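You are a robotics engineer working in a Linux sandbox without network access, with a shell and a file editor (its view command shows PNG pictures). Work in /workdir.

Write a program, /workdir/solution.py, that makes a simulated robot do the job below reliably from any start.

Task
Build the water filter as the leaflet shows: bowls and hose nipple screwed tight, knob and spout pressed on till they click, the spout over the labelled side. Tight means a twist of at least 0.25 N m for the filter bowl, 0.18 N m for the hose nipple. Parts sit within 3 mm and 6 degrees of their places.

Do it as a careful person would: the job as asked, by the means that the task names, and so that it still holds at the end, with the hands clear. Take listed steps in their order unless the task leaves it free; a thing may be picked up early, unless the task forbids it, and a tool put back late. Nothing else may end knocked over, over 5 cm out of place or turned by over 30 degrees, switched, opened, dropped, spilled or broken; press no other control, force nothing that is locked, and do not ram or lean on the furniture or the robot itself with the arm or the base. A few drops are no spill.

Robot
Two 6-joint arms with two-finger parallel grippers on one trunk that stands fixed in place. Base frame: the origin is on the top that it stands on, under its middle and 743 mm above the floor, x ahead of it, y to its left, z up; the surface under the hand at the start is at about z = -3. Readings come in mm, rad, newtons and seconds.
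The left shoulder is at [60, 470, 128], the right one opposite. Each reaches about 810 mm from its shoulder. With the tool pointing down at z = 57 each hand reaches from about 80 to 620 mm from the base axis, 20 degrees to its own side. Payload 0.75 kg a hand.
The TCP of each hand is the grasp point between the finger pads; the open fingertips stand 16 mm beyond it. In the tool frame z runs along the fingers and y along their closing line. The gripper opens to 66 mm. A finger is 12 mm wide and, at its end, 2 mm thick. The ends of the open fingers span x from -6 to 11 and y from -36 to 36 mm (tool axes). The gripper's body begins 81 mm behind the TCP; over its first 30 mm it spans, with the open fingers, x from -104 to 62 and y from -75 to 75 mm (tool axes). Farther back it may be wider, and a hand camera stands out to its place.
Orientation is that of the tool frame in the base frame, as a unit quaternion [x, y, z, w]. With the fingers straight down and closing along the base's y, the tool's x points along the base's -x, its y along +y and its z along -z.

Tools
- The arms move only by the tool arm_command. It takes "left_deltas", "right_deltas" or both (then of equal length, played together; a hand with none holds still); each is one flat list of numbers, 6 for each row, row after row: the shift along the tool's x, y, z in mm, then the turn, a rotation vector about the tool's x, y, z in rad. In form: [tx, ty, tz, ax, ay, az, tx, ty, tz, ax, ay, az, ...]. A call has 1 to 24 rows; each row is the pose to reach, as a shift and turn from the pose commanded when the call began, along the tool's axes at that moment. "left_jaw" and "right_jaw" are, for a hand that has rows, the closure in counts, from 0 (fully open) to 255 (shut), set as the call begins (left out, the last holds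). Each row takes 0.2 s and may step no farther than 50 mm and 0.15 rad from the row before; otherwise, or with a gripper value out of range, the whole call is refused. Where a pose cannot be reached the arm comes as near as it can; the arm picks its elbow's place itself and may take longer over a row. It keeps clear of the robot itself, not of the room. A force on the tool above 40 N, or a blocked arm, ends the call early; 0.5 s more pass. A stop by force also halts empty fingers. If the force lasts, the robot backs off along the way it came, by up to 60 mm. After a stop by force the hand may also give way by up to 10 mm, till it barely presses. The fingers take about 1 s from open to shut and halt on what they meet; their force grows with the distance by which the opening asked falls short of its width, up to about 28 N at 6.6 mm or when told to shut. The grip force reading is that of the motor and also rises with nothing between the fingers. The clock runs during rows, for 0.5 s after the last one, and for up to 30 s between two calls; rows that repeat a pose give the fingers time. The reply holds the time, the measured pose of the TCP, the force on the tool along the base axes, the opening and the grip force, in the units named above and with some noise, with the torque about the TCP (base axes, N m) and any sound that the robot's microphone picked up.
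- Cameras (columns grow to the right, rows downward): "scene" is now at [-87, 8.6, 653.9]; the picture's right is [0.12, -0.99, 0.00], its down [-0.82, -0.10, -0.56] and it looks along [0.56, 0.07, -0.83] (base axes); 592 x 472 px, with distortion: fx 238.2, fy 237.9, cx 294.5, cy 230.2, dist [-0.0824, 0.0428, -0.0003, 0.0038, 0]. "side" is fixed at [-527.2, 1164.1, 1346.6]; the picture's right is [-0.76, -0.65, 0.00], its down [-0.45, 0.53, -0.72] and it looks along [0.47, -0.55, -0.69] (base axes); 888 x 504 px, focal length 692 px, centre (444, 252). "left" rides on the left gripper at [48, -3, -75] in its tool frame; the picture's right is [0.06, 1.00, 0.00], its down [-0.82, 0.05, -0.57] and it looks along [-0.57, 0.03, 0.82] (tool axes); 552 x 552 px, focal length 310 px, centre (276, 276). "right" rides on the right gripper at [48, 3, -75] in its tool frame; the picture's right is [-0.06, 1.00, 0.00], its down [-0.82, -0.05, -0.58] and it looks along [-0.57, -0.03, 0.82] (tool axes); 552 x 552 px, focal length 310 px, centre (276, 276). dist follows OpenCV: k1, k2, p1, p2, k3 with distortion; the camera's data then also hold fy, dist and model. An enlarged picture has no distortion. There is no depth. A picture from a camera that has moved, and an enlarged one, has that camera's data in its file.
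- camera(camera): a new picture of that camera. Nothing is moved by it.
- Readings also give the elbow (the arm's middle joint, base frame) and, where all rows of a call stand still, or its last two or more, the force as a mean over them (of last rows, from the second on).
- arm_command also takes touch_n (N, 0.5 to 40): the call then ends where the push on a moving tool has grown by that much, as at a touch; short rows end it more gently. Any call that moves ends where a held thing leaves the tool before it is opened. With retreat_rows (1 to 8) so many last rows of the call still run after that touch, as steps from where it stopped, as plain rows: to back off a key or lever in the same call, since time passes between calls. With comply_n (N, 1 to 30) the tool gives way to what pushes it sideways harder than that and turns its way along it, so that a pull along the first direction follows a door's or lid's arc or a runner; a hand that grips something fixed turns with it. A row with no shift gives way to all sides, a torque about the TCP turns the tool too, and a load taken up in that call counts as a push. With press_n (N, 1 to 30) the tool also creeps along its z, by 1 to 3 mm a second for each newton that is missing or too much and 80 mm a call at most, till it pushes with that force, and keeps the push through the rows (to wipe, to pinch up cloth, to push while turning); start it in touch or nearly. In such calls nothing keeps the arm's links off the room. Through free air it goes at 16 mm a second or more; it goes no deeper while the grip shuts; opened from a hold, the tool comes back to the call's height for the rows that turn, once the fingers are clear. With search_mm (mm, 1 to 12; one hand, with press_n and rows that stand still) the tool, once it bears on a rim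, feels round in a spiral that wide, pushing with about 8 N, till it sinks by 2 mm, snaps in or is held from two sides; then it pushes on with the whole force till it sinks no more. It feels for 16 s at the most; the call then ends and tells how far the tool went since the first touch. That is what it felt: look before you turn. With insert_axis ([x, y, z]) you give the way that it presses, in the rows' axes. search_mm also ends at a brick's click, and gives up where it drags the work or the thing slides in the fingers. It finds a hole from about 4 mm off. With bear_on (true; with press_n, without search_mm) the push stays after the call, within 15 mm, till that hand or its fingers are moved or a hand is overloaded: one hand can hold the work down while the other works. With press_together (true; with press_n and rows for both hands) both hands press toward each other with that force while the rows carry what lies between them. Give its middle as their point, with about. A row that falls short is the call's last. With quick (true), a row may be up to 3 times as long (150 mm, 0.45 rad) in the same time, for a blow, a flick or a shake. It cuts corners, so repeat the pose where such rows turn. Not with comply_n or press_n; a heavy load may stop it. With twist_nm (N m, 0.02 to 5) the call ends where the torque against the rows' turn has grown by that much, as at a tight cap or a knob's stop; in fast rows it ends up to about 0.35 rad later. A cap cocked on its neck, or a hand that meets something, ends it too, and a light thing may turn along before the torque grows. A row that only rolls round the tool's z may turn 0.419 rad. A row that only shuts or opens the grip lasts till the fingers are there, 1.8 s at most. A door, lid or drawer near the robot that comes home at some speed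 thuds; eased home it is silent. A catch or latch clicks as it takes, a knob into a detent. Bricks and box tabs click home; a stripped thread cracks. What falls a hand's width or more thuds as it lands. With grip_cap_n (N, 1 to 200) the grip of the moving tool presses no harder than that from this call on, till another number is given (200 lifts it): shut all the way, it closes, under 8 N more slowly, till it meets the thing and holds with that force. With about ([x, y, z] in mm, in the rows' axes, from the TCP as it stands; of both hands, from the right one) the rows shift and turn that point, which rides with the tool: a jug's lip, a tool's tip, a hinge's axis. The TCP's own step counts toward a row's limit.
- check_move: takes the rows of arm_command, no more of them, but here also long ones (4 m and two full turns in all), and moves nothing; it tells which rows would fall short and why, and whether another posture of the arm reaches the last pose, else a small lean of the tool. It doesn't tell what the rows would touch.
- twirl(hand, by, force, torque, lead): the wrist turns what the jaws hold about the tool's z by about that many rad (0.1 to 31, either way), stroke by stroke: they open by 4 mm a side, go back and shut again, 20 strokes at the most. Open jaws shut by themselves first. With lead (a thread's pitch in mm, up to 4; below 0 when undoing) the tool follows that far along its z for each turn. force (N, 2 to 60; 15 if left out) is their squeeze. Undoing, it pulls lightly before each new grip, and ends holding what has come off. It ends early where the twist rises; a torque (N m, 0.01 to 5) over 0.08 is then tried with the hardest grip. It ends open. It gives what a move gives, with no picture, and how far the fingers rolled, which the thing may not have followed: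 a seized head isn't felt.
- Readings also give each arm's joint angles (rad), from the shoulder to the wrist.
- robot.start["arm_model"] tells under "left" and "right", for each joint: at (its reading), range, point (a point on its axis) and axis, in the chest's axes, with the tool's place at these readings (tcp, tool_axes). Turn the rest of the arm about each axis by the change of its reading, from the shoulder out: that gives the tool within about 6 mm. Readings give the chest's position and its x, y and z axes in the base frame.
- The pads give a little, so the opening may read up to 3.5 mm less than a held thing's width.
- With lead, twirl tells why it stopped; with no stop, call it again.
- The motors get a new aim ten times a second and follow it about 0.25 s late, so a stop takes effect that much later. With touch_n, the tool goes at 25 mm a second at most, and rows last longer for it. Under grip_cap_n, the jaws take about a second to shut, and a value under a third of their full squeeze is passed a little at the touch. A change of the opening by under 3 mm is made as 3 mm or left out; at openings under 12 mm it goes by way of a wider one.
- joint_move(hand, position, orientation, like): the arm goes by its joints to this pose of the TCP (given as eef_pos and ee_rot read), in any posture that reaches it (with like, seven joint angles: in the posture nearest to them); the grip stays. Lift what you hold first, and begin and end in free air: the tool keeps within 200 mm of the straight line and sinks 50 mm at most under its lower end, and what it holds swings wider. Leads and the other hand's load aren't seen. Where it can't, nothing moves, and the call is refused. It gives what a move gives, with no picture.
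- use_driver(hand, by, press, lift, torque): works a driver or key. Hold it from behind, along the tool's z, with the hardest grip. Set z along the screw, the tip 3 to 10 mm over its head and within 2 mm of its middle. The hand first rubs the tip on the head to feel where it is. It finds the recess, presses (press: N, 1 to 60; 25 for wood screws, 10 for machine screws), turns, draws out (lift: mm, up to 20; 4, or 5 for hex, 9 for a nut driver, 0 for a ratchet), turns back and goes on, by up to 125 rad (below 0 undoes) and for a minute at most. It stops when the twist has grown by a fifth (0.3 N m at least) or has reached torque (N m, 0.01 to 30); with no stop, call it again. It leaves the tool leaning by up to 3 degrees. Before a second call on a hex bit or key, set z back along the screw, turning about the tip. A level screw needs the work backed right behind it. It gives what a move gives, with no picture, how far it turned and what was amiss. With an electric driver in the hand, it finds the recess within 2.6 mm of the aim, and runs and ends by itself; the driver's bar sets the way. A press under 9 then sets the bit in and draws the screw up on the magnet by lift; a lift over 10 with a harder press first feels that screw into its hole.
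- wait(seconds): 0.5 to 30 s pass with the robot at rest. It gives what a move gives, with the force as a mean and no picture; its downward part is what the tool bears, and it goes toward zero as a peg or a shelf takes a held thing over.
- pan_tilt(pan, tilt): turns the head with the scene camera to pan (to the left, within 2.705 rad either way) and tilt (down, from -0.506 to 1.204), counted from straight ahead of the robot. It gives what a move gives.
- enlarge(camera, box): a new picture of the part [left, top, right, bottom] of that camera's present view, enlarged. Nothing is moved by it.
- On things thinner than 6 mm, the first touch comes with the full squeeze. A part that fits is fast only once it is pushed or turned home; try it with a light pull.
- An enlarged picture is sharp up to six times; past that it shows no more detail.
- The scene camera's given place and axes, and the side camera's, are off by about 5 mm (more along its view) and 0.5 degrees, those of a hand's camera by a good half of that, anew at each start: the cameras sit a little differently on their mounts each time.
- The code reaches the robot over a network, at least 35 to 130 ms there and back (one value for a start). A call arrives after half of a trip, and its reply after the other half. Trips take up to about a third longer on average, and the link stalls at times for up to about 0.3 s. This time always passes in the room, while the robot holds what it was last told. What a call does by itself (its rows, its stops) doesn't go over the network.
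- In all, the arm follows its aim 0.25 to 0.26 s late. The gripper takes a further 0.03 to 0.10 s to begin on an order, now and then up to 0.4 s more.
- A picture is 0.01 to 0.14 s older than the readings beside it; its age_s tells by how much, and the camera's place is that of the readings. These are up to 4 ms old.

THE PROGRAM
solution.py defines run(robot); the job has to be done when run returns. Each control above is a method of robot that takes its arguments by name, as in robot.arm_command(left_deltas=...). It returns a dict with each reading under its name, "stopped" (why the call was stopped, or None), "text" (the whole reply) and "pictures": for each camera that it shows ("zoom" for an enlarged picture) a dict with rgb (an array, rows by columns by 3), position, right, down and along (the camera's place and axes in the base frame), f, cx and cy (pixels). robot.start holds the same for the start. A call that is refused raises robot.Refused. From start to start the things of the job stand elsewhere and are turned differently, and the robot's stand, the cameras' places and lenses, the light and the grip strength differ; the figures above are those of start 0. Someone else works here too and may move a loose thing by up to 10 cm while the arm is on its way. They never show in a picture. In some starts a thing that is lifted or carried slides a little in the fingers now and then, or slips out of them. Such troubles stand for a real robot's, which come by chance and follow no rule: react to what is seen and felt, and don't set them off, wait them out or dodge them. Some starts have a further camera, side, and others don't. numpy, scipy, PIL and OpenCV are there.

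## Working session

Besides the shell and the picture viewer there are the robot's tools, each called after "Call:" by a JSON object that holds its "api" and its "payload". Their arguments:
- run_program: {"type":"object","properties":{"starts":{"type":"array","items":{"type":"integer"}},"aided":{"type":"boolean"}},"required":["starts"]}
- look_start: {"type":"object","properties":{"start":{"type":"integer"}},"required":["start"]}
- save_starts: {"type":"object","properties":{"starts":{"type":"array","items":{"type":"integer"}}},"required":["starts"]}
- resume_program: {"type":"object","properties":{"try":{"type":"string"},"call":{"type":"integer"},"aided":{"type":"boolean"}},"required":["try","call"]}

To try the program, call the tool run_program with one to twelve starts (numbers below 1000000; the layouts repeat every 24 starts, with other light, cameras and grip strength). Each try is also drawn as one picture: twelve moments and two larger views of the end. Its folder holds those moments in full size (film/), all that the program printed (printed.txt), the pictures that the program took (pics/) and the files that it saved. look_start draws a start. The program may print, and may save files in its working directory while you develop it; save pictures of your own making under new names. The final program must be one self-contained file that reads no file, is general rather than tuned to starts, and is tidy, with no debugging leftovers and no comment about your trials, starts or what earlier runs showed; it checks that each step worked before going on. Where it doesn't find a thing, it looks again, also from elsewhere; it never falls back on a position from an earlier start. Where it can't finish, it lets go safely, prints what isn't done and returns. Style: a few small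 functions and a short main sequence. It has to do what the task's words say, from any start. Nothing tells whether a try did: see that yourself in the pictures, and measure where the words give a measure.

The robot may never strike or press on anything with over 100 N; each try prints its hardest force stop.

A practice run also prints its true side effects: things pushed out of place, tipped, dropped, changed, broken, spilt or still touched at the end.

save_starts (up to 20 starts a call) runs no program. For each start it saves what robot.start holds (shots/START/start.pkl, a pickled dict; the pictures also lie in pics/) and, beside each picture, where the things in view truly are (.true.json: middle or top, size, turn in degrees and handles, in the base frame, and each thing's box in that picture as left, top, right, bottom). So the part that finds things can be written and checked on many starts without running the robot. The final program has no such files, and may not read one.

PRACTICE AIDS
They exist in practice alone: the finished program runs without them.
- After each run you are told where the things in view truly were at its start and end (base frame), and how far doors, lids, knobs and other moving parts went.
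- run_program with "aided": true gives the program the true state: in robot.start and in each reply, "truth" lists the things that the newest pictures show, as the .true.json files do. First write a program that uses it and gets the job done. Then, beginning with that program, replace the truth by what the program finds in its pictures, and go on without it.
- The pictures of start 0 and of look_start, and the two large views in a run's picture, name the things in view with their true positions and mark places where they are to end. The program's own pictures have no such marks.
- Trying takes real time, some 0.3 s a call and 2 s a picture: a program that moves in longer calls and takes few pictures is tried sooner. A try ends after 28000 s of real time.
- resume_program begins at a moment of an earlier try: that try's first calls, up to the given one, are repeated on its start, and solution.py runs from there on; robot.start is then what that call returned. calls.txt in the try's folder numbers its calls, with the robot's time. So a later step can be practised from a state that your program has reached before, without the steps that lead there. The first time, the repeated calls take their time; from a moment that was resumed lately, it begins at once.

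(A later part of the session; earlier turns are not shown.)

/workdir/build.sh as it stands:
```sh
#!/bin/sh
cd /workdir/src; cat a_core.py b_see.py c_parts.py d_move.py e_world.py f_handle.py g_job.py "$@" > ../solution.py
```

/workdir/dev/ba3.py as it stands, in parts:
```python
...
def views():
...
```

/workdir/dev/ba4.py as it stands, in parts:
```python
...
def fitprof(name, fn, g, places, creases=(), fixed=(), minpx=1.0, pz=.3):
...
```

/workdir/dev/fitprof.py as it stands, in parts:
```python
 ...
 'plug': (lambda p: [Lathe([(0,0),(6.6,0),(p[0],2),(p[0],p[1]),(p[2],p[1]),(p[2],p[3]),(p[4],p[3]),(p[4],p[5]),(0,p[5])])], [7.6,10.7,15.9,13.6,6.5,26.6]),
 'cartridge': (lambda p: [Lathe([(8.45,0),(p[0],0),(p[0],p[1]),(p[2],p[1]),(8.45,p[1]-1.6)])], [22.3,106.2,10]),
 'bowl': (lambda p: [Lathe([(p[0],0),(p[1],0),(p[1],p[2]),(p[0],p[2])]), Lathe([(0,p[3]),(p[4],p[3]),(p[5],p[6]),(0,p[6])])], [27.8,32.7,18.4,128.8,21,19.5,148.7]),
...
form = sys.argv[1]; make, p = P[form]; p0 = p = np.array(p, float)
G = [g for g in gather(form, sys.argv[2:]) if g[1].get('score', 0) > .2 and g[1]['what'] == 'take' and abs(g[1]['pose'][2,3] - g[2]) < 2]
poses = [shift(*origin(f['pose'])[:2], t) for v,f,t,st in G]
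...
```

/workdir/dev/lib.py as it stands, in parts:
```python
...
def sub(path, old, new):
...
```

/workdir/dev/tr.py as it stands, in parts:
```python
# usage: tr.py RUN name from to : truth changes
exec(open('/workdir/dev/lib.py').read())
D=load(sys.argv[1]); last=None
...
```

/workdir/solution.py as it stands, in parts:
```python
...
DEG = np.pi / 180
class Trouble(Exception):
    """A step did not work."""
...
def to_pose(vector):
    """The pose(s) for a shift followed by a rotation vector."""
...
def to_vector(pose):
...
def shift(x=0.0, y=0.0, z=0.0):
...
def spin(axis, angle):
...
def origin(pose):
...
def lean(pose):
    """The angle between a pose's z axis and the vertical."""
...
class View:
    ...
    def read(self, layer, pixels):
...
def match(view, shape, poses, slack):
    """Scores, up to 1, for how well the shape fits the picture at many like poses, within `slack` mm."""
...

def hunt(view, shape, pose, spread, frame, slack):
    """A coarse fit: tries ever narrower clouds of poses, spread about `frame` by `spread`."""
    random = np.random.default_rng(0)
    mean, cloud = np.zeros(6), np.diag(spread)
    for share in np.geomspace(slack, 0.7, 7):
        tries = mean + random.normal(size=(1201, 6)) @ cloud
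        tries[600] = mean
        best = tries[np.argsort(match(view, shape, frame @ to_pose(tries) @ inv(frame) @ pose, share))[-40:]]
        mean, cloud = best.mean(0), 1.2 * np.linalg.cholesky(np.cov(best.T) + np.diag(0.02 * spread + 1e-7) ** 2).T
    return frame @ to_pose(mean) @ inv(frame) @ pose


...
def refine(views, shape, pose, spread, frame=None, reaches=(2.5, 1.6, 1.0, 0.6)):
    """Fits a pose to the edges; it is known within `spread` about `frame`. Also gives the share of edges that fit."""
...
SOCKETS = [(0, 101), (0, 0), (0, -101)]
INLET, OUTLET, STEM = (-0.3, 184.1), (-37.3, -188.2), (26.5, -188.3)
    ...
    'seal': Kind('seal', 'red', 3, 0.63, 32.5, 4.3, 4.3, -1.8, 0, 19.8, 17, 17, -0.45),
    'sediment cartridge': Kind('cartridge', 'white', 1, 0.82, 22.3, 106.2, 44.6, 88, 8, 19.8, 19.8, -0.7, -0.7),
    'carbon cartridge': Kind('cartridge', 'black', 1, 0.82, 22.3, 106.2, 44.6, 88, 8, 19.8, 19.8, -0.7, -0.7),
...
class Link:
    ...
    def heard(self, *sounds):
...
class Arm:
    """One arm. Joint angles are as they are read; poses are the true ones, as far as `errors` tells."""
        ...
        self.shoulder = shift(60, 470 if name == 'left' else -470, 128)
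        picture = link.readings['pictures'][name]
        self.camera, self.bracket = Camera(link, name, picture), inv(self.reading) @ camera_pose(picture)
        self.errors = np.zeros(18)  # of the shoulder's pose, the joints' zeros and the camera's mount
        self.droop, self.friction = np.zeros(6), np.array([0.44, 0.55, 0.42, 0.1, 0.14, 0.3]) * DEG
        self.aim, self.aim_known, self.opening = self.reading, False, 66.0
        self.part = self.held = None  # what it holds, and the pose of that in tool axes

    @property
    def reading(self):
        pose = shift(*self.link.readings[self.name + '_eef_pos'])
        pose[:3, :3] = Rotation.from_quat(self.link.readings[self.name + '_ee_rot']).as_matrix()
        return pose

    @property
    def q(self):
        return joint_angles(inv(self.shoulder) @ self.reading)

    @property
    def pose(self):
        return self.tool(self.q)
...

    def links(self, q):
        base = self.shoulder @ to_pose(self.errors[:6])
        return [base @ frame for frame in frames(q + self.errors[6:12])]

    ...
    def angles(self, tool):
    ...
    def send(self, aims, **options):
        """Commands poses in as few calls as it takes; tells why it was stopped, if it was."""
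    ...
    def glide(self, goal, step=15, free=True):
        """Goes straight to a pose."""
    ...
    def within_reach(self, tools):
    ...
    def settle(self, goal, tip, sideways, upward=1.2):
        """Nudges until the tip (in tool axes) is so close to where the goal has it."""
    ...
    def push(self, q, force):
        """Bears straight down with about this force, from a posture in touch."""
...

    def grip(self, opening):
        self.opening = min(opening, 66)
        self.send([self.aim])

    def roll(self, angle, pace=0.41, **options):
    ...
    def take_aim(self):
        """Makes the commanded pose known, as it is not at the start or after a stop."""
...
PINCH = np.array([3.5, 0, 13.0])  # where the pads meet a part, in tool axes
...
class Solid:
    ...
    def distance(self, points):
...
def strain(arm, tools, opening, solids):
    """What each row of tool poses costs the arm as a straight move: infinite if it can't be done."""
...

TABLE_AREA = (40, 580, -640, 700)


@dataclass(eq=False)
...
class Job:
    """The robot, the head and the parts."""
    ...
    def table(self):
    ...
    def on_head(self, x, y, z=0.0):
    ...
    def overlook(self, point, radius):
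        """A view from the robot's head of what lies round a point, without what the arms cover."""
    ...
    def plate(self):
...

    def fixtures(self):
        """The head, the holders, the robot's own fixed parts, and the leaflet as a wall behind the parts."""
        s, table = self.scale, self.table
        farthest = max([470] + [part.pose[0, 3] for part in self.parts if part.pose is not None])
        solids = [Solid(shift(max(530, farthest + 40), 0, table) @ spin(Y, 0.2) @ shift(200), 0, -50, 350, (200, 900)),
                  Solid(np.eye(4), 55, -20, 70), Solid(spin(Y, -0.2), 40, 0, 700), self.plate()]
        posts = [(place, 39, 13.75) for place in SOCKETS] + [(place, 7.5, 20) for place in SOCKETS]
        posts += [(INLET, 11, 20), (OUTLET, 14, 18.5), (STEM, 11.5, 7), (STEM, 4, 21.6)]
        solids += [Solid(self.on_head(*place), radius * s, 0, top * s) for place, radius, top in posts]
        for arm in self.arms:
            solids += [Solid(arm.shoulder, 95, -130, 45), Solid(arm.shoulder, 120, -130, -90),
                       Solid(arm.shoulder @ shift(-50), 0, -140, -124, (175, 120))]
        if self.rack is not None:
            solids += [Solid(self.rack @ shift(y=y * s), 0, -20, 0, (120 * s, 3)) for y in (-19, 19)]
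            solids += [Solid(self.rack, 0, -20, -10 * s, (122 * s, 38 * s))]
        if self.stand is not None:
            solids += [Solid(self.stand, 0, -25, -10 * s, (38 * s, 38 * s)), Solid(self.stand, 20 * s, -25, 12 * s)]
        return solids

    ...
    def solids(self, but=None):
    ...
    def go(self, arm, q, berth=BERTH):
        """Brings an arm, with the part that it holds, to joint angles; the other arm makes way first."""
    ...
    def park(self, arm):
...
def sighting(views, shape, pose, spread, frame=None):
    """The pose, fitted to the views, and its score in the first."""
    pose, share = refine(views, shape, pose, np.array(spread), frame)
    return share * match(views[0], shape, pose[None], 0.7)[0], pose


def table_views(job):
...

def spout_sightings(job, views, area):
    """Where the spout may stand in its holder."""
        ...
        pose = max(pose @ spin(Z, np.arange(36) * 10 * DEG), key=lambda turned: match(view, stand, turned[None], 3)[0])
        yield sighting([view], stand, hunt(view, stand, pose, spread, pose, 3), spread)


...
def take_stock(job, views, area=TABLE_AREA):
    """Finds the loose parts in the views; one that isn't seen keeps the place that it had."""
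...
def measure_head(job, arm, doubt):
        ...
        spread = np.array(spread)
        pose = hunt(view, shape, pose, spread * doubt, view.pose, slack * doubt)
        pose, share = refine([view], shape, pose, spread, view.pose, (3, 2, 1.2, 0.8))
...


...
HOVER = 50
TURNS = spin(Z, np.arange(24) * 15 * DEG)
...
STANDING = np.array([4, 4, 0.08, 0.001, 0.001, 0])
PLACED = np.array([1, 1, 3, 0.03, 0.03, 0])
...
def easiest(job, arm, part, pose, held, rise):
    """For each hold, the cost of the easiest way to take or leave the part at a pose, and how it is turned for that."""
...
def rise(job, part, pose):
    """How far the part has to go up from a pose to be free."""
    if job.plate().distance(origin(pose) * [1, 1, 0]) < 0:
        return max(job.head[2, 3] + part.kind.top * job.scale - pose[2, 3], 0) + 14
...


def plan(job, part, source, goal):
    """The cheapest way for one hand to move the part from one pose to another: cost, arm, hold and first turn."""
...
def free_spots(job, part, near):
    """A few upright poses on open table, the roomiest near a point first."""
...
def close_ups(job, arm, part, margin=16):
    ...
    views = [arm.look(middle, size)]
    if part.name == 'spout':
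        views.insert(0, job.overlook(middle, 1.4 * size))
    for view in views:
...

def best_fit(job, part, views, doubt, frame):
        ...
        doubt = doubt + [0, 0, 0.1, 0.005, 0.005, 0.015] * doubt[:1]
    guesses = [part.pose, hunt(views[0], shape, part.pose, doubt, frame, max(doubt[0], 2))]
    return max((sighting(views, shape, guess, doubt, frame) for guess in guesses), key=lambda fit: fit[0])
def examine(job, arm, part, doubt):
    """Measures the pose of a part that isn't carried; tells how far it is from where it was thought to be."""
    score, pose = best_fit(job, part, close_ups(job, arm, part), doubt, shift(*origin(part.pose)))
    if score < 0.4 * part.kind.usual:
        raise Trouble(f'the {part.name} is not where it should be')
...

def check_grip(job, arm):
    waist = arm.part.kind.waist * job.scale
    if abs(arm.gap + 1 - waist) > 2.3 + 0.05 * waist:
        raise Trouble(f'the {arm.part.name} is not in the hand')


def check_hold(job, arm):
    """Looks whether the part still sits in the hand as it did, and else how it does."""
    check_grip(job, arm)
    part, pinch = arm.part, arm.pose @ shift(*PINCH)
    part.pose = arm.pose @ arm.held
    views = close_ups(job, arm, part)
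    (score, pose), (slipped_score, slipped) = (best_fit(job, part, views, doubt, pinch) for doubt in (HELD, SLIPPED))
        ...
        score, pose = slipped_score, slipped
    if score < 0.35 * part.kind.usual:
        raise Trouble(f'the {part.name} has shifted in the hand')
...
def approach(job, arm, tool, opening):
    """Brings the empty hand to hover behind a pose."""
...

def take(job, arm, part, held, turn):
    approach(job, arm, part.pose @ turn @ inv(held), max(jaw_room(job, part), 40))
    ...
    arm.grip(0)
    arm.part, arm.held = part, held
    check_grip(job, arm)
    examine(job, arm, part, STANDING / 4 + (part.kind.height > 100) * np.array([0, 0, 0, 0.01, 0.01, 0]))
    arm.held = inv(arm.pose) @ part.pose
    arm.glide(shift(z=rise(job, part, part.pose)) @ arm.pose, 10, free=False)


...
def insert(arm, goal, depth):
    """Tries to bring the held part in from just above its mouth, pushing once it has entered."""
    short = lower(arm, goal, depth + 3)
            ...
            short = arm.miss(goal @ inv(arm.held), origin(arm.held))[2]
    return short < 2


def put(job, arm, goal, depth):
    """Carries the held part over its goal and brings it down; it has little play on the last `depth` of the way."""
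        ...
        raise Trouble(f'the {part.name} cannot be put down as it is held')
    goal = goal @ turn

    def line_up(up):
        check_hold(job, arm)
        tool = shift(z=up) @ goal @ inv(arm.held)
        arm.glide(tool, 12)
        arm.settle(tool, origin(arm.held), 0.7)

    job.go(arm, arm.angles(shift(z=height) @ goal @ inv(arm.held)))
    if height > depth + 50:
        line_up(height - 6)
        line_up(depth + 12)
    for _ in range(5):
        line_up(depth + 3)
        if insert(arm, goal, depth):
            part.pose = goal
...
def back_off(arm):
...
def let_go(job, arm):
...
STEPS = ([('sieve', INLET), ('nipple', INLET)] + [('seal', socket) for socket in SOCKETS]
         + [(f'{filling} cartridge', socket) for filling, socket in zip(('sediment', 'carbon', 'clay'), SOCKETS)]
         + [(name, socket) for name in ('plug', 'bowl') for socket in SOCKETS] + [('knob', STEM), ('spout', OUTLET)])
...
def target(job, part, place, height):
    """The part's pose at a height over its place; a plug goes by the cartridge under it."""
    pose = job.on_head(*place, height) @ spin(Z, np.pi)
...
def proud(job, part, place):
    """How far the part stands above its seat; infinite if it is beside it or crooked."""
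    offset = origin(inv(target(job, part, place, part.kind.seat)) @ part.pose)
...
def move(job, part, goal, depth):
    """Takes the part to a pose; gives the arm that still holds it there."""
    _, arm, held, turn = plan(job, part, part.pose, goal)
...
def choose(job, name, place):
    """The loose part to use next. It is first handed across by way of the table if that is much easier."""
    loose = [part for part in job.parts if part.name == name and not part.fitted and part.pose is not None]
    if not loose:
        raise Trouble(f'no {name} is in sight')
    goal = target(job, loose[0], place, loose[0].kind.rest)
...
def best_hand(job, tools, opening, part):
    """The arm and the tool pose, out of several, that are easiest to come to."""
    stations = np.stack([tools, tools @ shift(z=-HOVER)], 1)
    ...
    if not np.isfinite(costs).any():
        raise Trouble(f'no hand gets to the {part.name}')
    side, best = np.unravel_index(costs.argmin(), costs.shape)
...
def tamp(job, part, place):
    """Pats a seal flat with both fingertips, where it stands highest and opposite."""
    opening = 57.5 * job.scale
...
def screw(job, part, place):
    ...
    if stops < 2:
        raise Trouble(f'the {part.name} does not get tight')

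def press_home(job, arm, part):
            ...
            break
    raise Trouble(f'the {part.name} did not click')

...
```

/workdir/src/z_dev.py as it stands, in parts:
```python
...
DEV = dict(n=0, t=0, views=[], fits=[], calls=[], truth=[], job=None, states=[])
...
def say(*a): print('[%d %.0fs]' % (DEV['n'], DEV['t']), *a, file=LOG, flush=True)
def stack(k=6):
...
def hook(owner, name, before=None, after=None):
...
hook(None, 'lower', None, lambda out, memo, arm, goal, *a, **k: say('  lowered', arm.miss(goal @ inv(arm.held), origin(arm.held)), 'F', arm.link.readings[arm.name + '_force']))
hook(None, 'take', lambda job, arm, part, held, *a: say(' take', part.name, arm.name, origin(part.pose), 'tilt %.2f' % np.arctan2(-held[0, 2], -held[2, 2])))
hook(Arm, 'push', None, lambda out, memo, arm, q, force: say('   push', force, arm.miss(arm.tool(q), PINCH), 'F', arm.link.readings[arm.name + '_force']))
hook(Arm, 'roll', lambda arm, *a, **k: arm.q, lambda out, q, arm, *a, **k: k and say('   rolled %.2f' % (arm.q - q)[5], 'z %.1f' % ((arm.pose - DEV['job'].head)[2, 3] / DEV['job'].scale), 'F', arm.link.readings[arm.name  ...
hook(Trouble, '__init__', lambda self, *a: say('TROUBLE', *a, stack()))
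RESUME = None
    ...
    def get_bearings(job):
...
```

```bash
cd /workdir
cat > /tmp/e.py <<'EOF'
exec(open('/workdir/dev/lib.py').read())
# hunting over several views
sub('b_', '''def hunt(view, shape, pose, spread, frame, slack):''', '''def hunt(views, shape, pose, spread, frame, slack):''')
sub('b_', '''        best = tries[np.argsort(match(view, shape, frame @ to_pose(tries) @ inv(frame) @ pose, share))[-40:]]
''', '''        poses = frame @ to_pose(tries) @ inv(frame) @ pose
        best = tries[np.argsort(sum(match(view, shape, poses, share) for view in views))[-40:]]
''')
sub('e_', "hunt(view, stand, pose", "hunt([view], stand, pose")
sub('e_', "pose = hunt(view, shape, pose", "pose = hunt([view], shape, pose")
sub('e_', '''    """The pose, fitted to the views, and its score in the first."""
    pose, share = refine(views, shape, pose, np.array(spread), frame)
    return share * match(views[0], shape, pose[None], 0.7)[0], pose
''', '''    """The score of a pose, in the view that shows it best, once it is fitted to the views; and that pose."""
    pose, share = refine(views, shape, pose, np.array(spread), frame)
    return share * max(match(view, shape, pose[None], 0.7)[0] for view in views), pose
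''')
sub('e_', '''def spout_sightings(''', '''def track_head(job):
    """The head stands loose: finds how it has slid, and takes what stands on it along."""
    view, shape = job.overlook(origin(job.head), 250), job.shape('head')
    view.blockers = [(job.shape(part.kind.form), part.pose) for part in job.parts if part.pose is not None]
    spread = np.array([4, 4, 0, 0, 0, 0.025])
    guesses = [job.head, hunt([view], shape, job.head, spread, job.head, 4)]
    score, head = max((sighting([view], shape, guess, spread) for guess in guesses), key=lambda fit: fit[0])
    slide = head @ inv(job.head) if score > SEEN else np.eye(4)
    for part in job.parts:
        if part.pose is not None and job.over_head(part.pose) and all(part is not arm.part for arm in job.arms):
            part.pose = slide @ part.pose
    job.head = slide @ job.head
    return slide


def spout_sightings(''')
sub('e_', '''    def fixtures(self):''', '''    def over_head(self, pose):
        return self.plate().distance(origin(pose) * [1, 1, 0]) < 0

    def fixtures(self):''')
sub('e_', "TABLE_AREA = (40, 580, -640, 700)\n", "TABLE_AREA = (40, 580, -640, 700)\nSEEN = 0.17  # the least score of a thing that is looked at closely\n")
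sub('f_', "    if job.plate().distance(origin(pose) * [1, 1, 0]) < 0:", "    if job.over_head(pose):")
sub('f_', '''    if part.name == 'spout':
        views.insert(0, job.overlook(middle, 1.4 * size))''', '''    if part.name == 'spout' or job.over_head(part.pose):
        views.append(job.overlook(middle, 1.4 * size))''')
sub('f_', "hunt(views[0], shape", "hunt(views, shape")
sub('f_', "score < 0.4 * part.kind.usual", "score < SEEN")
sub('f_', "score < 0.35 * part.kind.usual", "score < SEEN")
sub('f_', '''def check_grip(job, arm):
    waist = arm.part.kind.waist * job.scale
    if abs(arm.gap + 1 - waist) > 2.3 + 0.05 * waist:
        raise Trouble(f'the {arm.part.name} is not in the hand')
''', '''def check_grip(job, arm, part):
    waist = part.kind.waist * job.scale
    if abs(arm.gap + 1 - waist) > 2.3 + 0.05 * waist:
        raise Trouble(f'the {part.name} is not in the hand')
''')
sub('f_', '''    check_grip(job, arm)
    part, pinch = arm.part, arm.pose @ shift(*PINCH)
''', '''    part, pinch = arm.part, arm.pose @ shift(*PINCH)
    check_grip(job, arm, part)
''')
sub('f_', "def take(job, arm, part, held, turn):", "def grasp(job, arm, part, held, turn):")
sub('f_', '''    arm.part, arm.held = part, held
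    check_grip(job, arm)
    examine(job, arm, part, STANDING / 4 + (part.kind.height > 100) * np.array([0, 0, 0, 0.01, 0.01, 0]))
    arm.held = inv(arm.pose) @ part.pose
    arm.glide(shift(z=rise(job, part, part.pose)) @ arm.pose, 10, free=False)
''', '''    check_grip(job, arm, part)
    examine(job, arm, part, STANDING / 4)
    arm.part, arm.held = part, inv(arm.pose) @ part.pose
''')
sub('f_', '''    """Tries to bring the held part in from just above its mouth, pushing once it has entered."""''', '''    """Brings the held part down from just above its mouth and pushes it on; tells whether it has entered."""''')
sub('f_', "    return short < 2\n", "    return short < max(2, 0.55 * depth)\n")
sub('f_', '''def put(job, arm, goal, depth):''', '''def line_up(job, arm, goal, height):
    """Holds the part so high over its goal; gives the goal as it now is."""
    check_hold(job, arm)
    if job.over_head(goal):
        goal = track_head(job) @ goal
    tool = shift(z=height) @ goal @ inv(arm.held)
    arm.glide(tool, 12)
    arm.settle(tool, origin(arm.held), 0.7)
    return goal


def put(job, arm, goal, depth):''')
sub('f_', '''    goal = goal @ turn

    def line_up(up):
        check_hold(job, arm)
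        tool = shift(z=up) @ goal @ inv(arm.held)
        arm.glide(tool, 12)
        arm.settle(tool, origin(arm.held), 0.7)

''', '''    goal = goal @ turn
''')
sub('f_', '''    if height > depth + 50:
        line_up(height - 6)
        line_up(depth + 12)
    for _ in range(5):
        line_up(depth + 3)
''', '''    for stop in (height - 6, depth + 12) if height > depth + 50 else ():
        goal = line_up(job, arm, goal, stop)
    for _ in range(6):
        goal = line_up(job, arm, goal, depth + 3)
''')
EOF
python3 /tmp/e.py
cat > src/g_job.py <<'EOF'


# ------------------------------------------------------------------ the steps

STEPS = ([('sieve', INLET), ('nipple', INLET)] + [('seal', socket) for socket in SOCKETS]
         + [(f'{filling} cartridge', socket) for filling, socket in zip(('sediment', 'carbon', 'clay'), SOCKETS)]
         + [(name, socket) for name in ('plug', 'bowl') for socket in SOCKETS] + [('knob', STEM), ('spout', OUTLET)])
THREADS = {'nipple': (2.0, 0.18), 'bowl': (3.0, 0.25)}  # the pitch, and the twist in N m that counts as tight


def target(job, part, place, height):
    """The part's pose at a height over its place; a plug goes by the cartridge under it."""
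    pose = job.on_head(*place, height) @ spin(Z, np.pi)
    if part.name == 'plug':
        tops = [origin(other.pose @ shift(z=100 * job.scale)) for other in job.parts
                if other.kind.form == 'cartridge' and other.fitted]
        pose[:2, 3] = min(tops, key=lambda top: norm(top - origin(pose)))[:2]
    return pose


def proud(job, part, place):
    """How far the part stands above its seat; infinite if it is beside it or crooked."""
    offset = origin(inv(target(job, part, place, part.kind.seat)) @ part.pose)
    return offset[2] if norm(offset[:2]) < 3.5 and lean(part.pose) < (15 if part.name == 'seal' else 6) * DEG else np.inf


def entered(job, part, place):
    return proud(job, part, place) < (part.kind.mouth - part.kind.seat) * job.scale


def move(job, part, goal, depth):
    """Takes the part to a pose; gives the arm that still holds it there."""
    _, arm, held, turn = plan(job, part, part.pose, goal)
    grasp(job, arm, part, held, turn)
    arm.glide(shift(z=rise(job, part, part.pose)) @ arm.pose, 10, free=False)
    put(job, arm, goal, depth)
    return arm


def choose(job, loose, place):
    """The loose part to use next. It is first handed across by way of the table if that is much easier."""
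    goal = target(job, loose[0], place, loose[0].kind.rest)
    ways = [(plan(job, part, part.pose, goal)[0], part, None) for part in loose]
    if min(way[0] for way in ways) > 7:
        ways += [(3 + plan(job, part, part.pose, spot)[0] + plan(job, part, spot, goal)[0], part, spot)
                 for part in loose for spot in free_spots(job, part, np.array([150, 0, 0]))]
    cost, part, spot = min(ways, key=lambda way: way[0])
    if not np.isfinite(cost):
        raise Trouble(f'no {part.name} is within reach')
    if spot is not None:
        let_go(job, move(job, part, spot, 0))
    return part


def bring(job, name, place):
    """Sets a part of this name in its place, unless one stands there already."""
    loose = [part for part in job.parts if part.name == name and not part.fitted and part.pose is not None]
    if not loose:
        raise Trouble(f'no {name} is in sight')
    for part in loose:
        if entered(job, part, place):
            return part
    part = choose(job, loose, place)
    kind = part.kind
    arm = move(job, part, target(job, part, place, kind.rest), (kind.mouth - kind.rest) * job.scale)
    if name != 'spout':
        let_go(job, arm)
        inspect(job, arm, part, place, 2 if name == 'seal' else kind.rest)
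    return part


def inspect(job, arm, part, place, height):
    """Measures a part that should stand at this height in its place."""
    track_head(job)
    part.pose = target(job, part, place, height)
    examine(job, arm, part, PLACED)
    if not entered(job, part, place):
        raise Trouble(f'the {part.name} is not in its place')


def best_hand(job, tools, opening, part):
    """The arm and the tool pose, out of several, that are easiest to come to."""
    stations = np.stack([tools, tools @ shift(z=-HOVER)], 1)
    costs = np.array([strain(arm, stations, opening, job.solids(part)) for arm in job.arms]) - 3 * lean(tools)
    if not np.isfinite(costs).any():
        raise Trouble(f'no hand gets to the {part.name}')
    side, best = np.unravel_index(costs.argmin(), costs.shape)
    return job.arms[side], tools[best]


def tamp(job, part, place):
    """Pats a seal flat with both fingertips, where it stands highest and opposite."""
    opening = 57.5 * job.scale
    high = np.arctan2(part.pose[1, 2], part.pose[0, 2]) + np.pi / 2
    over = (shift(*origin(job.on_head(*place, 20))) @ spin(Z, high + np.array([0, np.pi, 0.3, np.pi + 0.3]))[:, None]
            @ spin(Y, np.pi - np.array([0, 0.3, -0.3])) @ shift(-3.5, 0, -17)).reshape(-1, 4, 4)
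    arm, tool = best_hand(job, over, opening, part)
    approach(job, arm, tool, opening)
    arm.glide(tool)
    arm.settle(tool, PINCH, 0.6)
    arm.glide(shift(z=-16.5 * job.scale) @ tool, 4, free=False)
    arm.push(arm.angles(shift(z=-16.5 * job.scale) @ tool), 4)
    arm.opening -= 6
    arm.glide(tool, 6, free=False)
    arm.glide(tool @ shift(z=-HOVER))
    inspect(job, arm, part, place, part.kind.seat)


def screw(job, part, place):
    """Turns a part in, stroke by stroke, until it stops; then on, until the wrist feels well over the twist asked for."""
    kind, opening = part.kind, part.kind.waist * job.scale + 10
    pitch, tight = THREADS[part.name]
    arm = min(job.arms, key=lambda arm: norm(origin(arm.shoulder - part.pose)))

    def wound_back(up):
        tool = job.on_head(*place, kind.seat + kind.floor + up) @ spin(Y, np.pi) @ shift(z=-17)
        return arm.tool(np.r_[arm.angles(tool)[:5], -2.85])

    height, squeeze, drag, twist, stopped = kind.rest - kind.seat, 18, 0.17, 0, None
    arm.opening = opening
    job.go(arm, arm.within_reach(wound_back(height + 28)))
    arm.settle(wound_back(height + 24), PINCH, 1.0, 2)
    arm.glide(wound_back(height), 8)
    for _ in range(12):
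        arm.settle(wound_back(height), PINCH, 0.7)
        arm.grip(0, squeeze if part.name == 'bowl' else 200)
        q = arm.q
        arm.push(q, 6)
        if stopped:
            arm.roll(0.6, 0.06)
            twist, squeeze = arm.twist - drag, squeeze + 5
            stopped = twist > 0.4 * tight
        else:
            stopped = arm.roll(5.7, twist_nm=tight + 0.05)
        height = max(height - (arm.q - q)[5] / (2 * np.pi) * pitch, 0)
        arm.grip(opening)
        arm.take_aim()
        if twist > 1.25 * tight:
            break
        arm.roll((q - arm.q)[5])
    arm.opening = 66
    arm.glide(shift(z=26) @ arm.pose, 10)
    inspect(job, arm, part, place, kind.seat)
    if twist < tight:
        raise Trouble(f'the {part.name} does not get tight')


def press_home(job, arm, most):
    """Presses down ever harder, up to so many N; tells whether something clicked."""
    q = arm.q
    for force in range(6, most + 1, 4):
        stopped = arm.push(q, force)
        if stopped or job.link.heard('snap', 'click'):
            break
    return job.link.heard('snap', 'click')


def press(job, part, place, most):
    """Presses on a part's top with the fingertips; tells whether it clicked."""
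    top, opening = part.pose @ shift(z=part.kind.height * job.scale), 0.25 * part.kind.waist
    tools = shift(*origin(top)) @ TURNS[:, None] @ spin(Y, np.pi - np.array([0, 0.15, 0.3])) @ shift(-3.5, 0, -17)
    arm, tool = best_hand(job, tools.reshape(-1, 4, 4), opening, part)
    approach(job, arm, tool, opening)
    arm.glide(shift(z=5) @ tool)
    arm.settle(shift(z=5) @ tool, PINCH, 1.0)
    arm.glide(tool, 3, free=False)
    clicked = press_home(job, arm, most)
    back_off(arm)
    inspect(job, arm, part, place, part.kind.seat)
    return clicked


def press_spout(job, part, place):
    """Presses the spout down by its pipe and collar; tells whether it clicked."""
    arm = next(arm for arm in job.arms if arm.part is part)
    clicked = press_home(job, arm, 58)
    let_go(job, arm)
    inspect(job, arm, part, place, part.kind.seat)
    return clicked


def fasten(job, part, place):
    if part.name in THREADS:
        screw(job, part, place)
    elif part.name in ('knob', 'spout'):
        if not (press(job, part, place, 58) if part.name == 'knob' else press_spout(job, part, place)):
            raise Trouble(f'the {part.name} did not click')
    elif part.name == 'seal':
        for _ in range(3):
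            if proud(job, part, place) + 30 * lean(part.pose) > 1.3:
                tamp(job, part, place)
    elif proud(job, part, place) > 1.5:
        press(job, part, place, part.kind.force + 6)
    if proud(job, part, place) > 3:
        raise Trouble(f'the {part.name} is not all the way home')
    part.fitted = True


def set_aside(job, arm):
    """Stands the held part on the table."""
    part = arm.part
    spots = free_spots(job, part, origin(arm.pose))
    put(job, arm, min(spots, key=lambda spot: easiest(job, arm, part, spot, arm.held[None], 35)[0][0]), 0)
    let_go(job, arm)


def recover(job):
    for arm in job.arms:
        if arm.part is not None and arm.gap > 2:
            raise RuntimeError('holding')
        arm.part = None
        if abs(arm.q - Arm.PARKED).max() > 0.1:
            arm.grip(max(arm.opening, arm.gap + 10))
            job.park(arm)
    take_stock(job, table_views(job))


def fit(job, name, place):
    for _ in range(3):
        try:
            return fasten(job, bring(job, name, place), place)
        except Trouble as trouble:
            recover(job)
    raise Trouble('gave up')


def run(robot):
    job = Job(robot)
    get_bearings(job)
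    for name, place in STEPS:
        fit(job, name, place)
    for arm in job.arms:
        job.park(arm)
EOF
cat > /tmp/e.py <<'EOF'
exec(open('/workdir/dev/lib.py').read())
sub('d_', '''    def grip(self, opening):
        self.opening = min(opening, 66)
        self.send([self.aim])
''', '''    def grip(self, opening, squeeze=200):
        self.opening = min(opening, 66)
        self.send([self.aim], grip_cap_n=squeeze)
''')
sub('d_', '''    def links(self, q):''', '''    @property
    def twist(self):
        return self.link.readings[self.name + '_ft_torque'][2]

    def links(self, q):''')
sub('z_', "hook(None, 'take',", "hook(None, 'grasp',")
sub('z_', "lambda out, q, arm, *a, **k: k and say(", "lambda out, q, arm, *a, **k: a[0] > 0 and say(")
sub('z_', "hook(Trouble,", "hook(None, 'track_head', lambda job: job.head, lambda out, h, job: say('  head', stack()[0], 'score %.2f %.2f' % tuple(f['score'] for f in DEV['fits'][-2:]), np.array2string(to_vector(inv(DEV['states'][0]['head']) @ job.head)[[0, 1, 5]] / [1, 1, DEG], precision=2)))\nhook(Trouble,")
EOF
python3 /tmp/e.py; sed -i "s/== 'take'/in ('take', 'grasp')/" dev/fitprof.py; ./build.sh z_dev.py; python3 -m pyflakes solution.py 2>&1 | head
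```

```text
python3.13: No module named pyflakes
```

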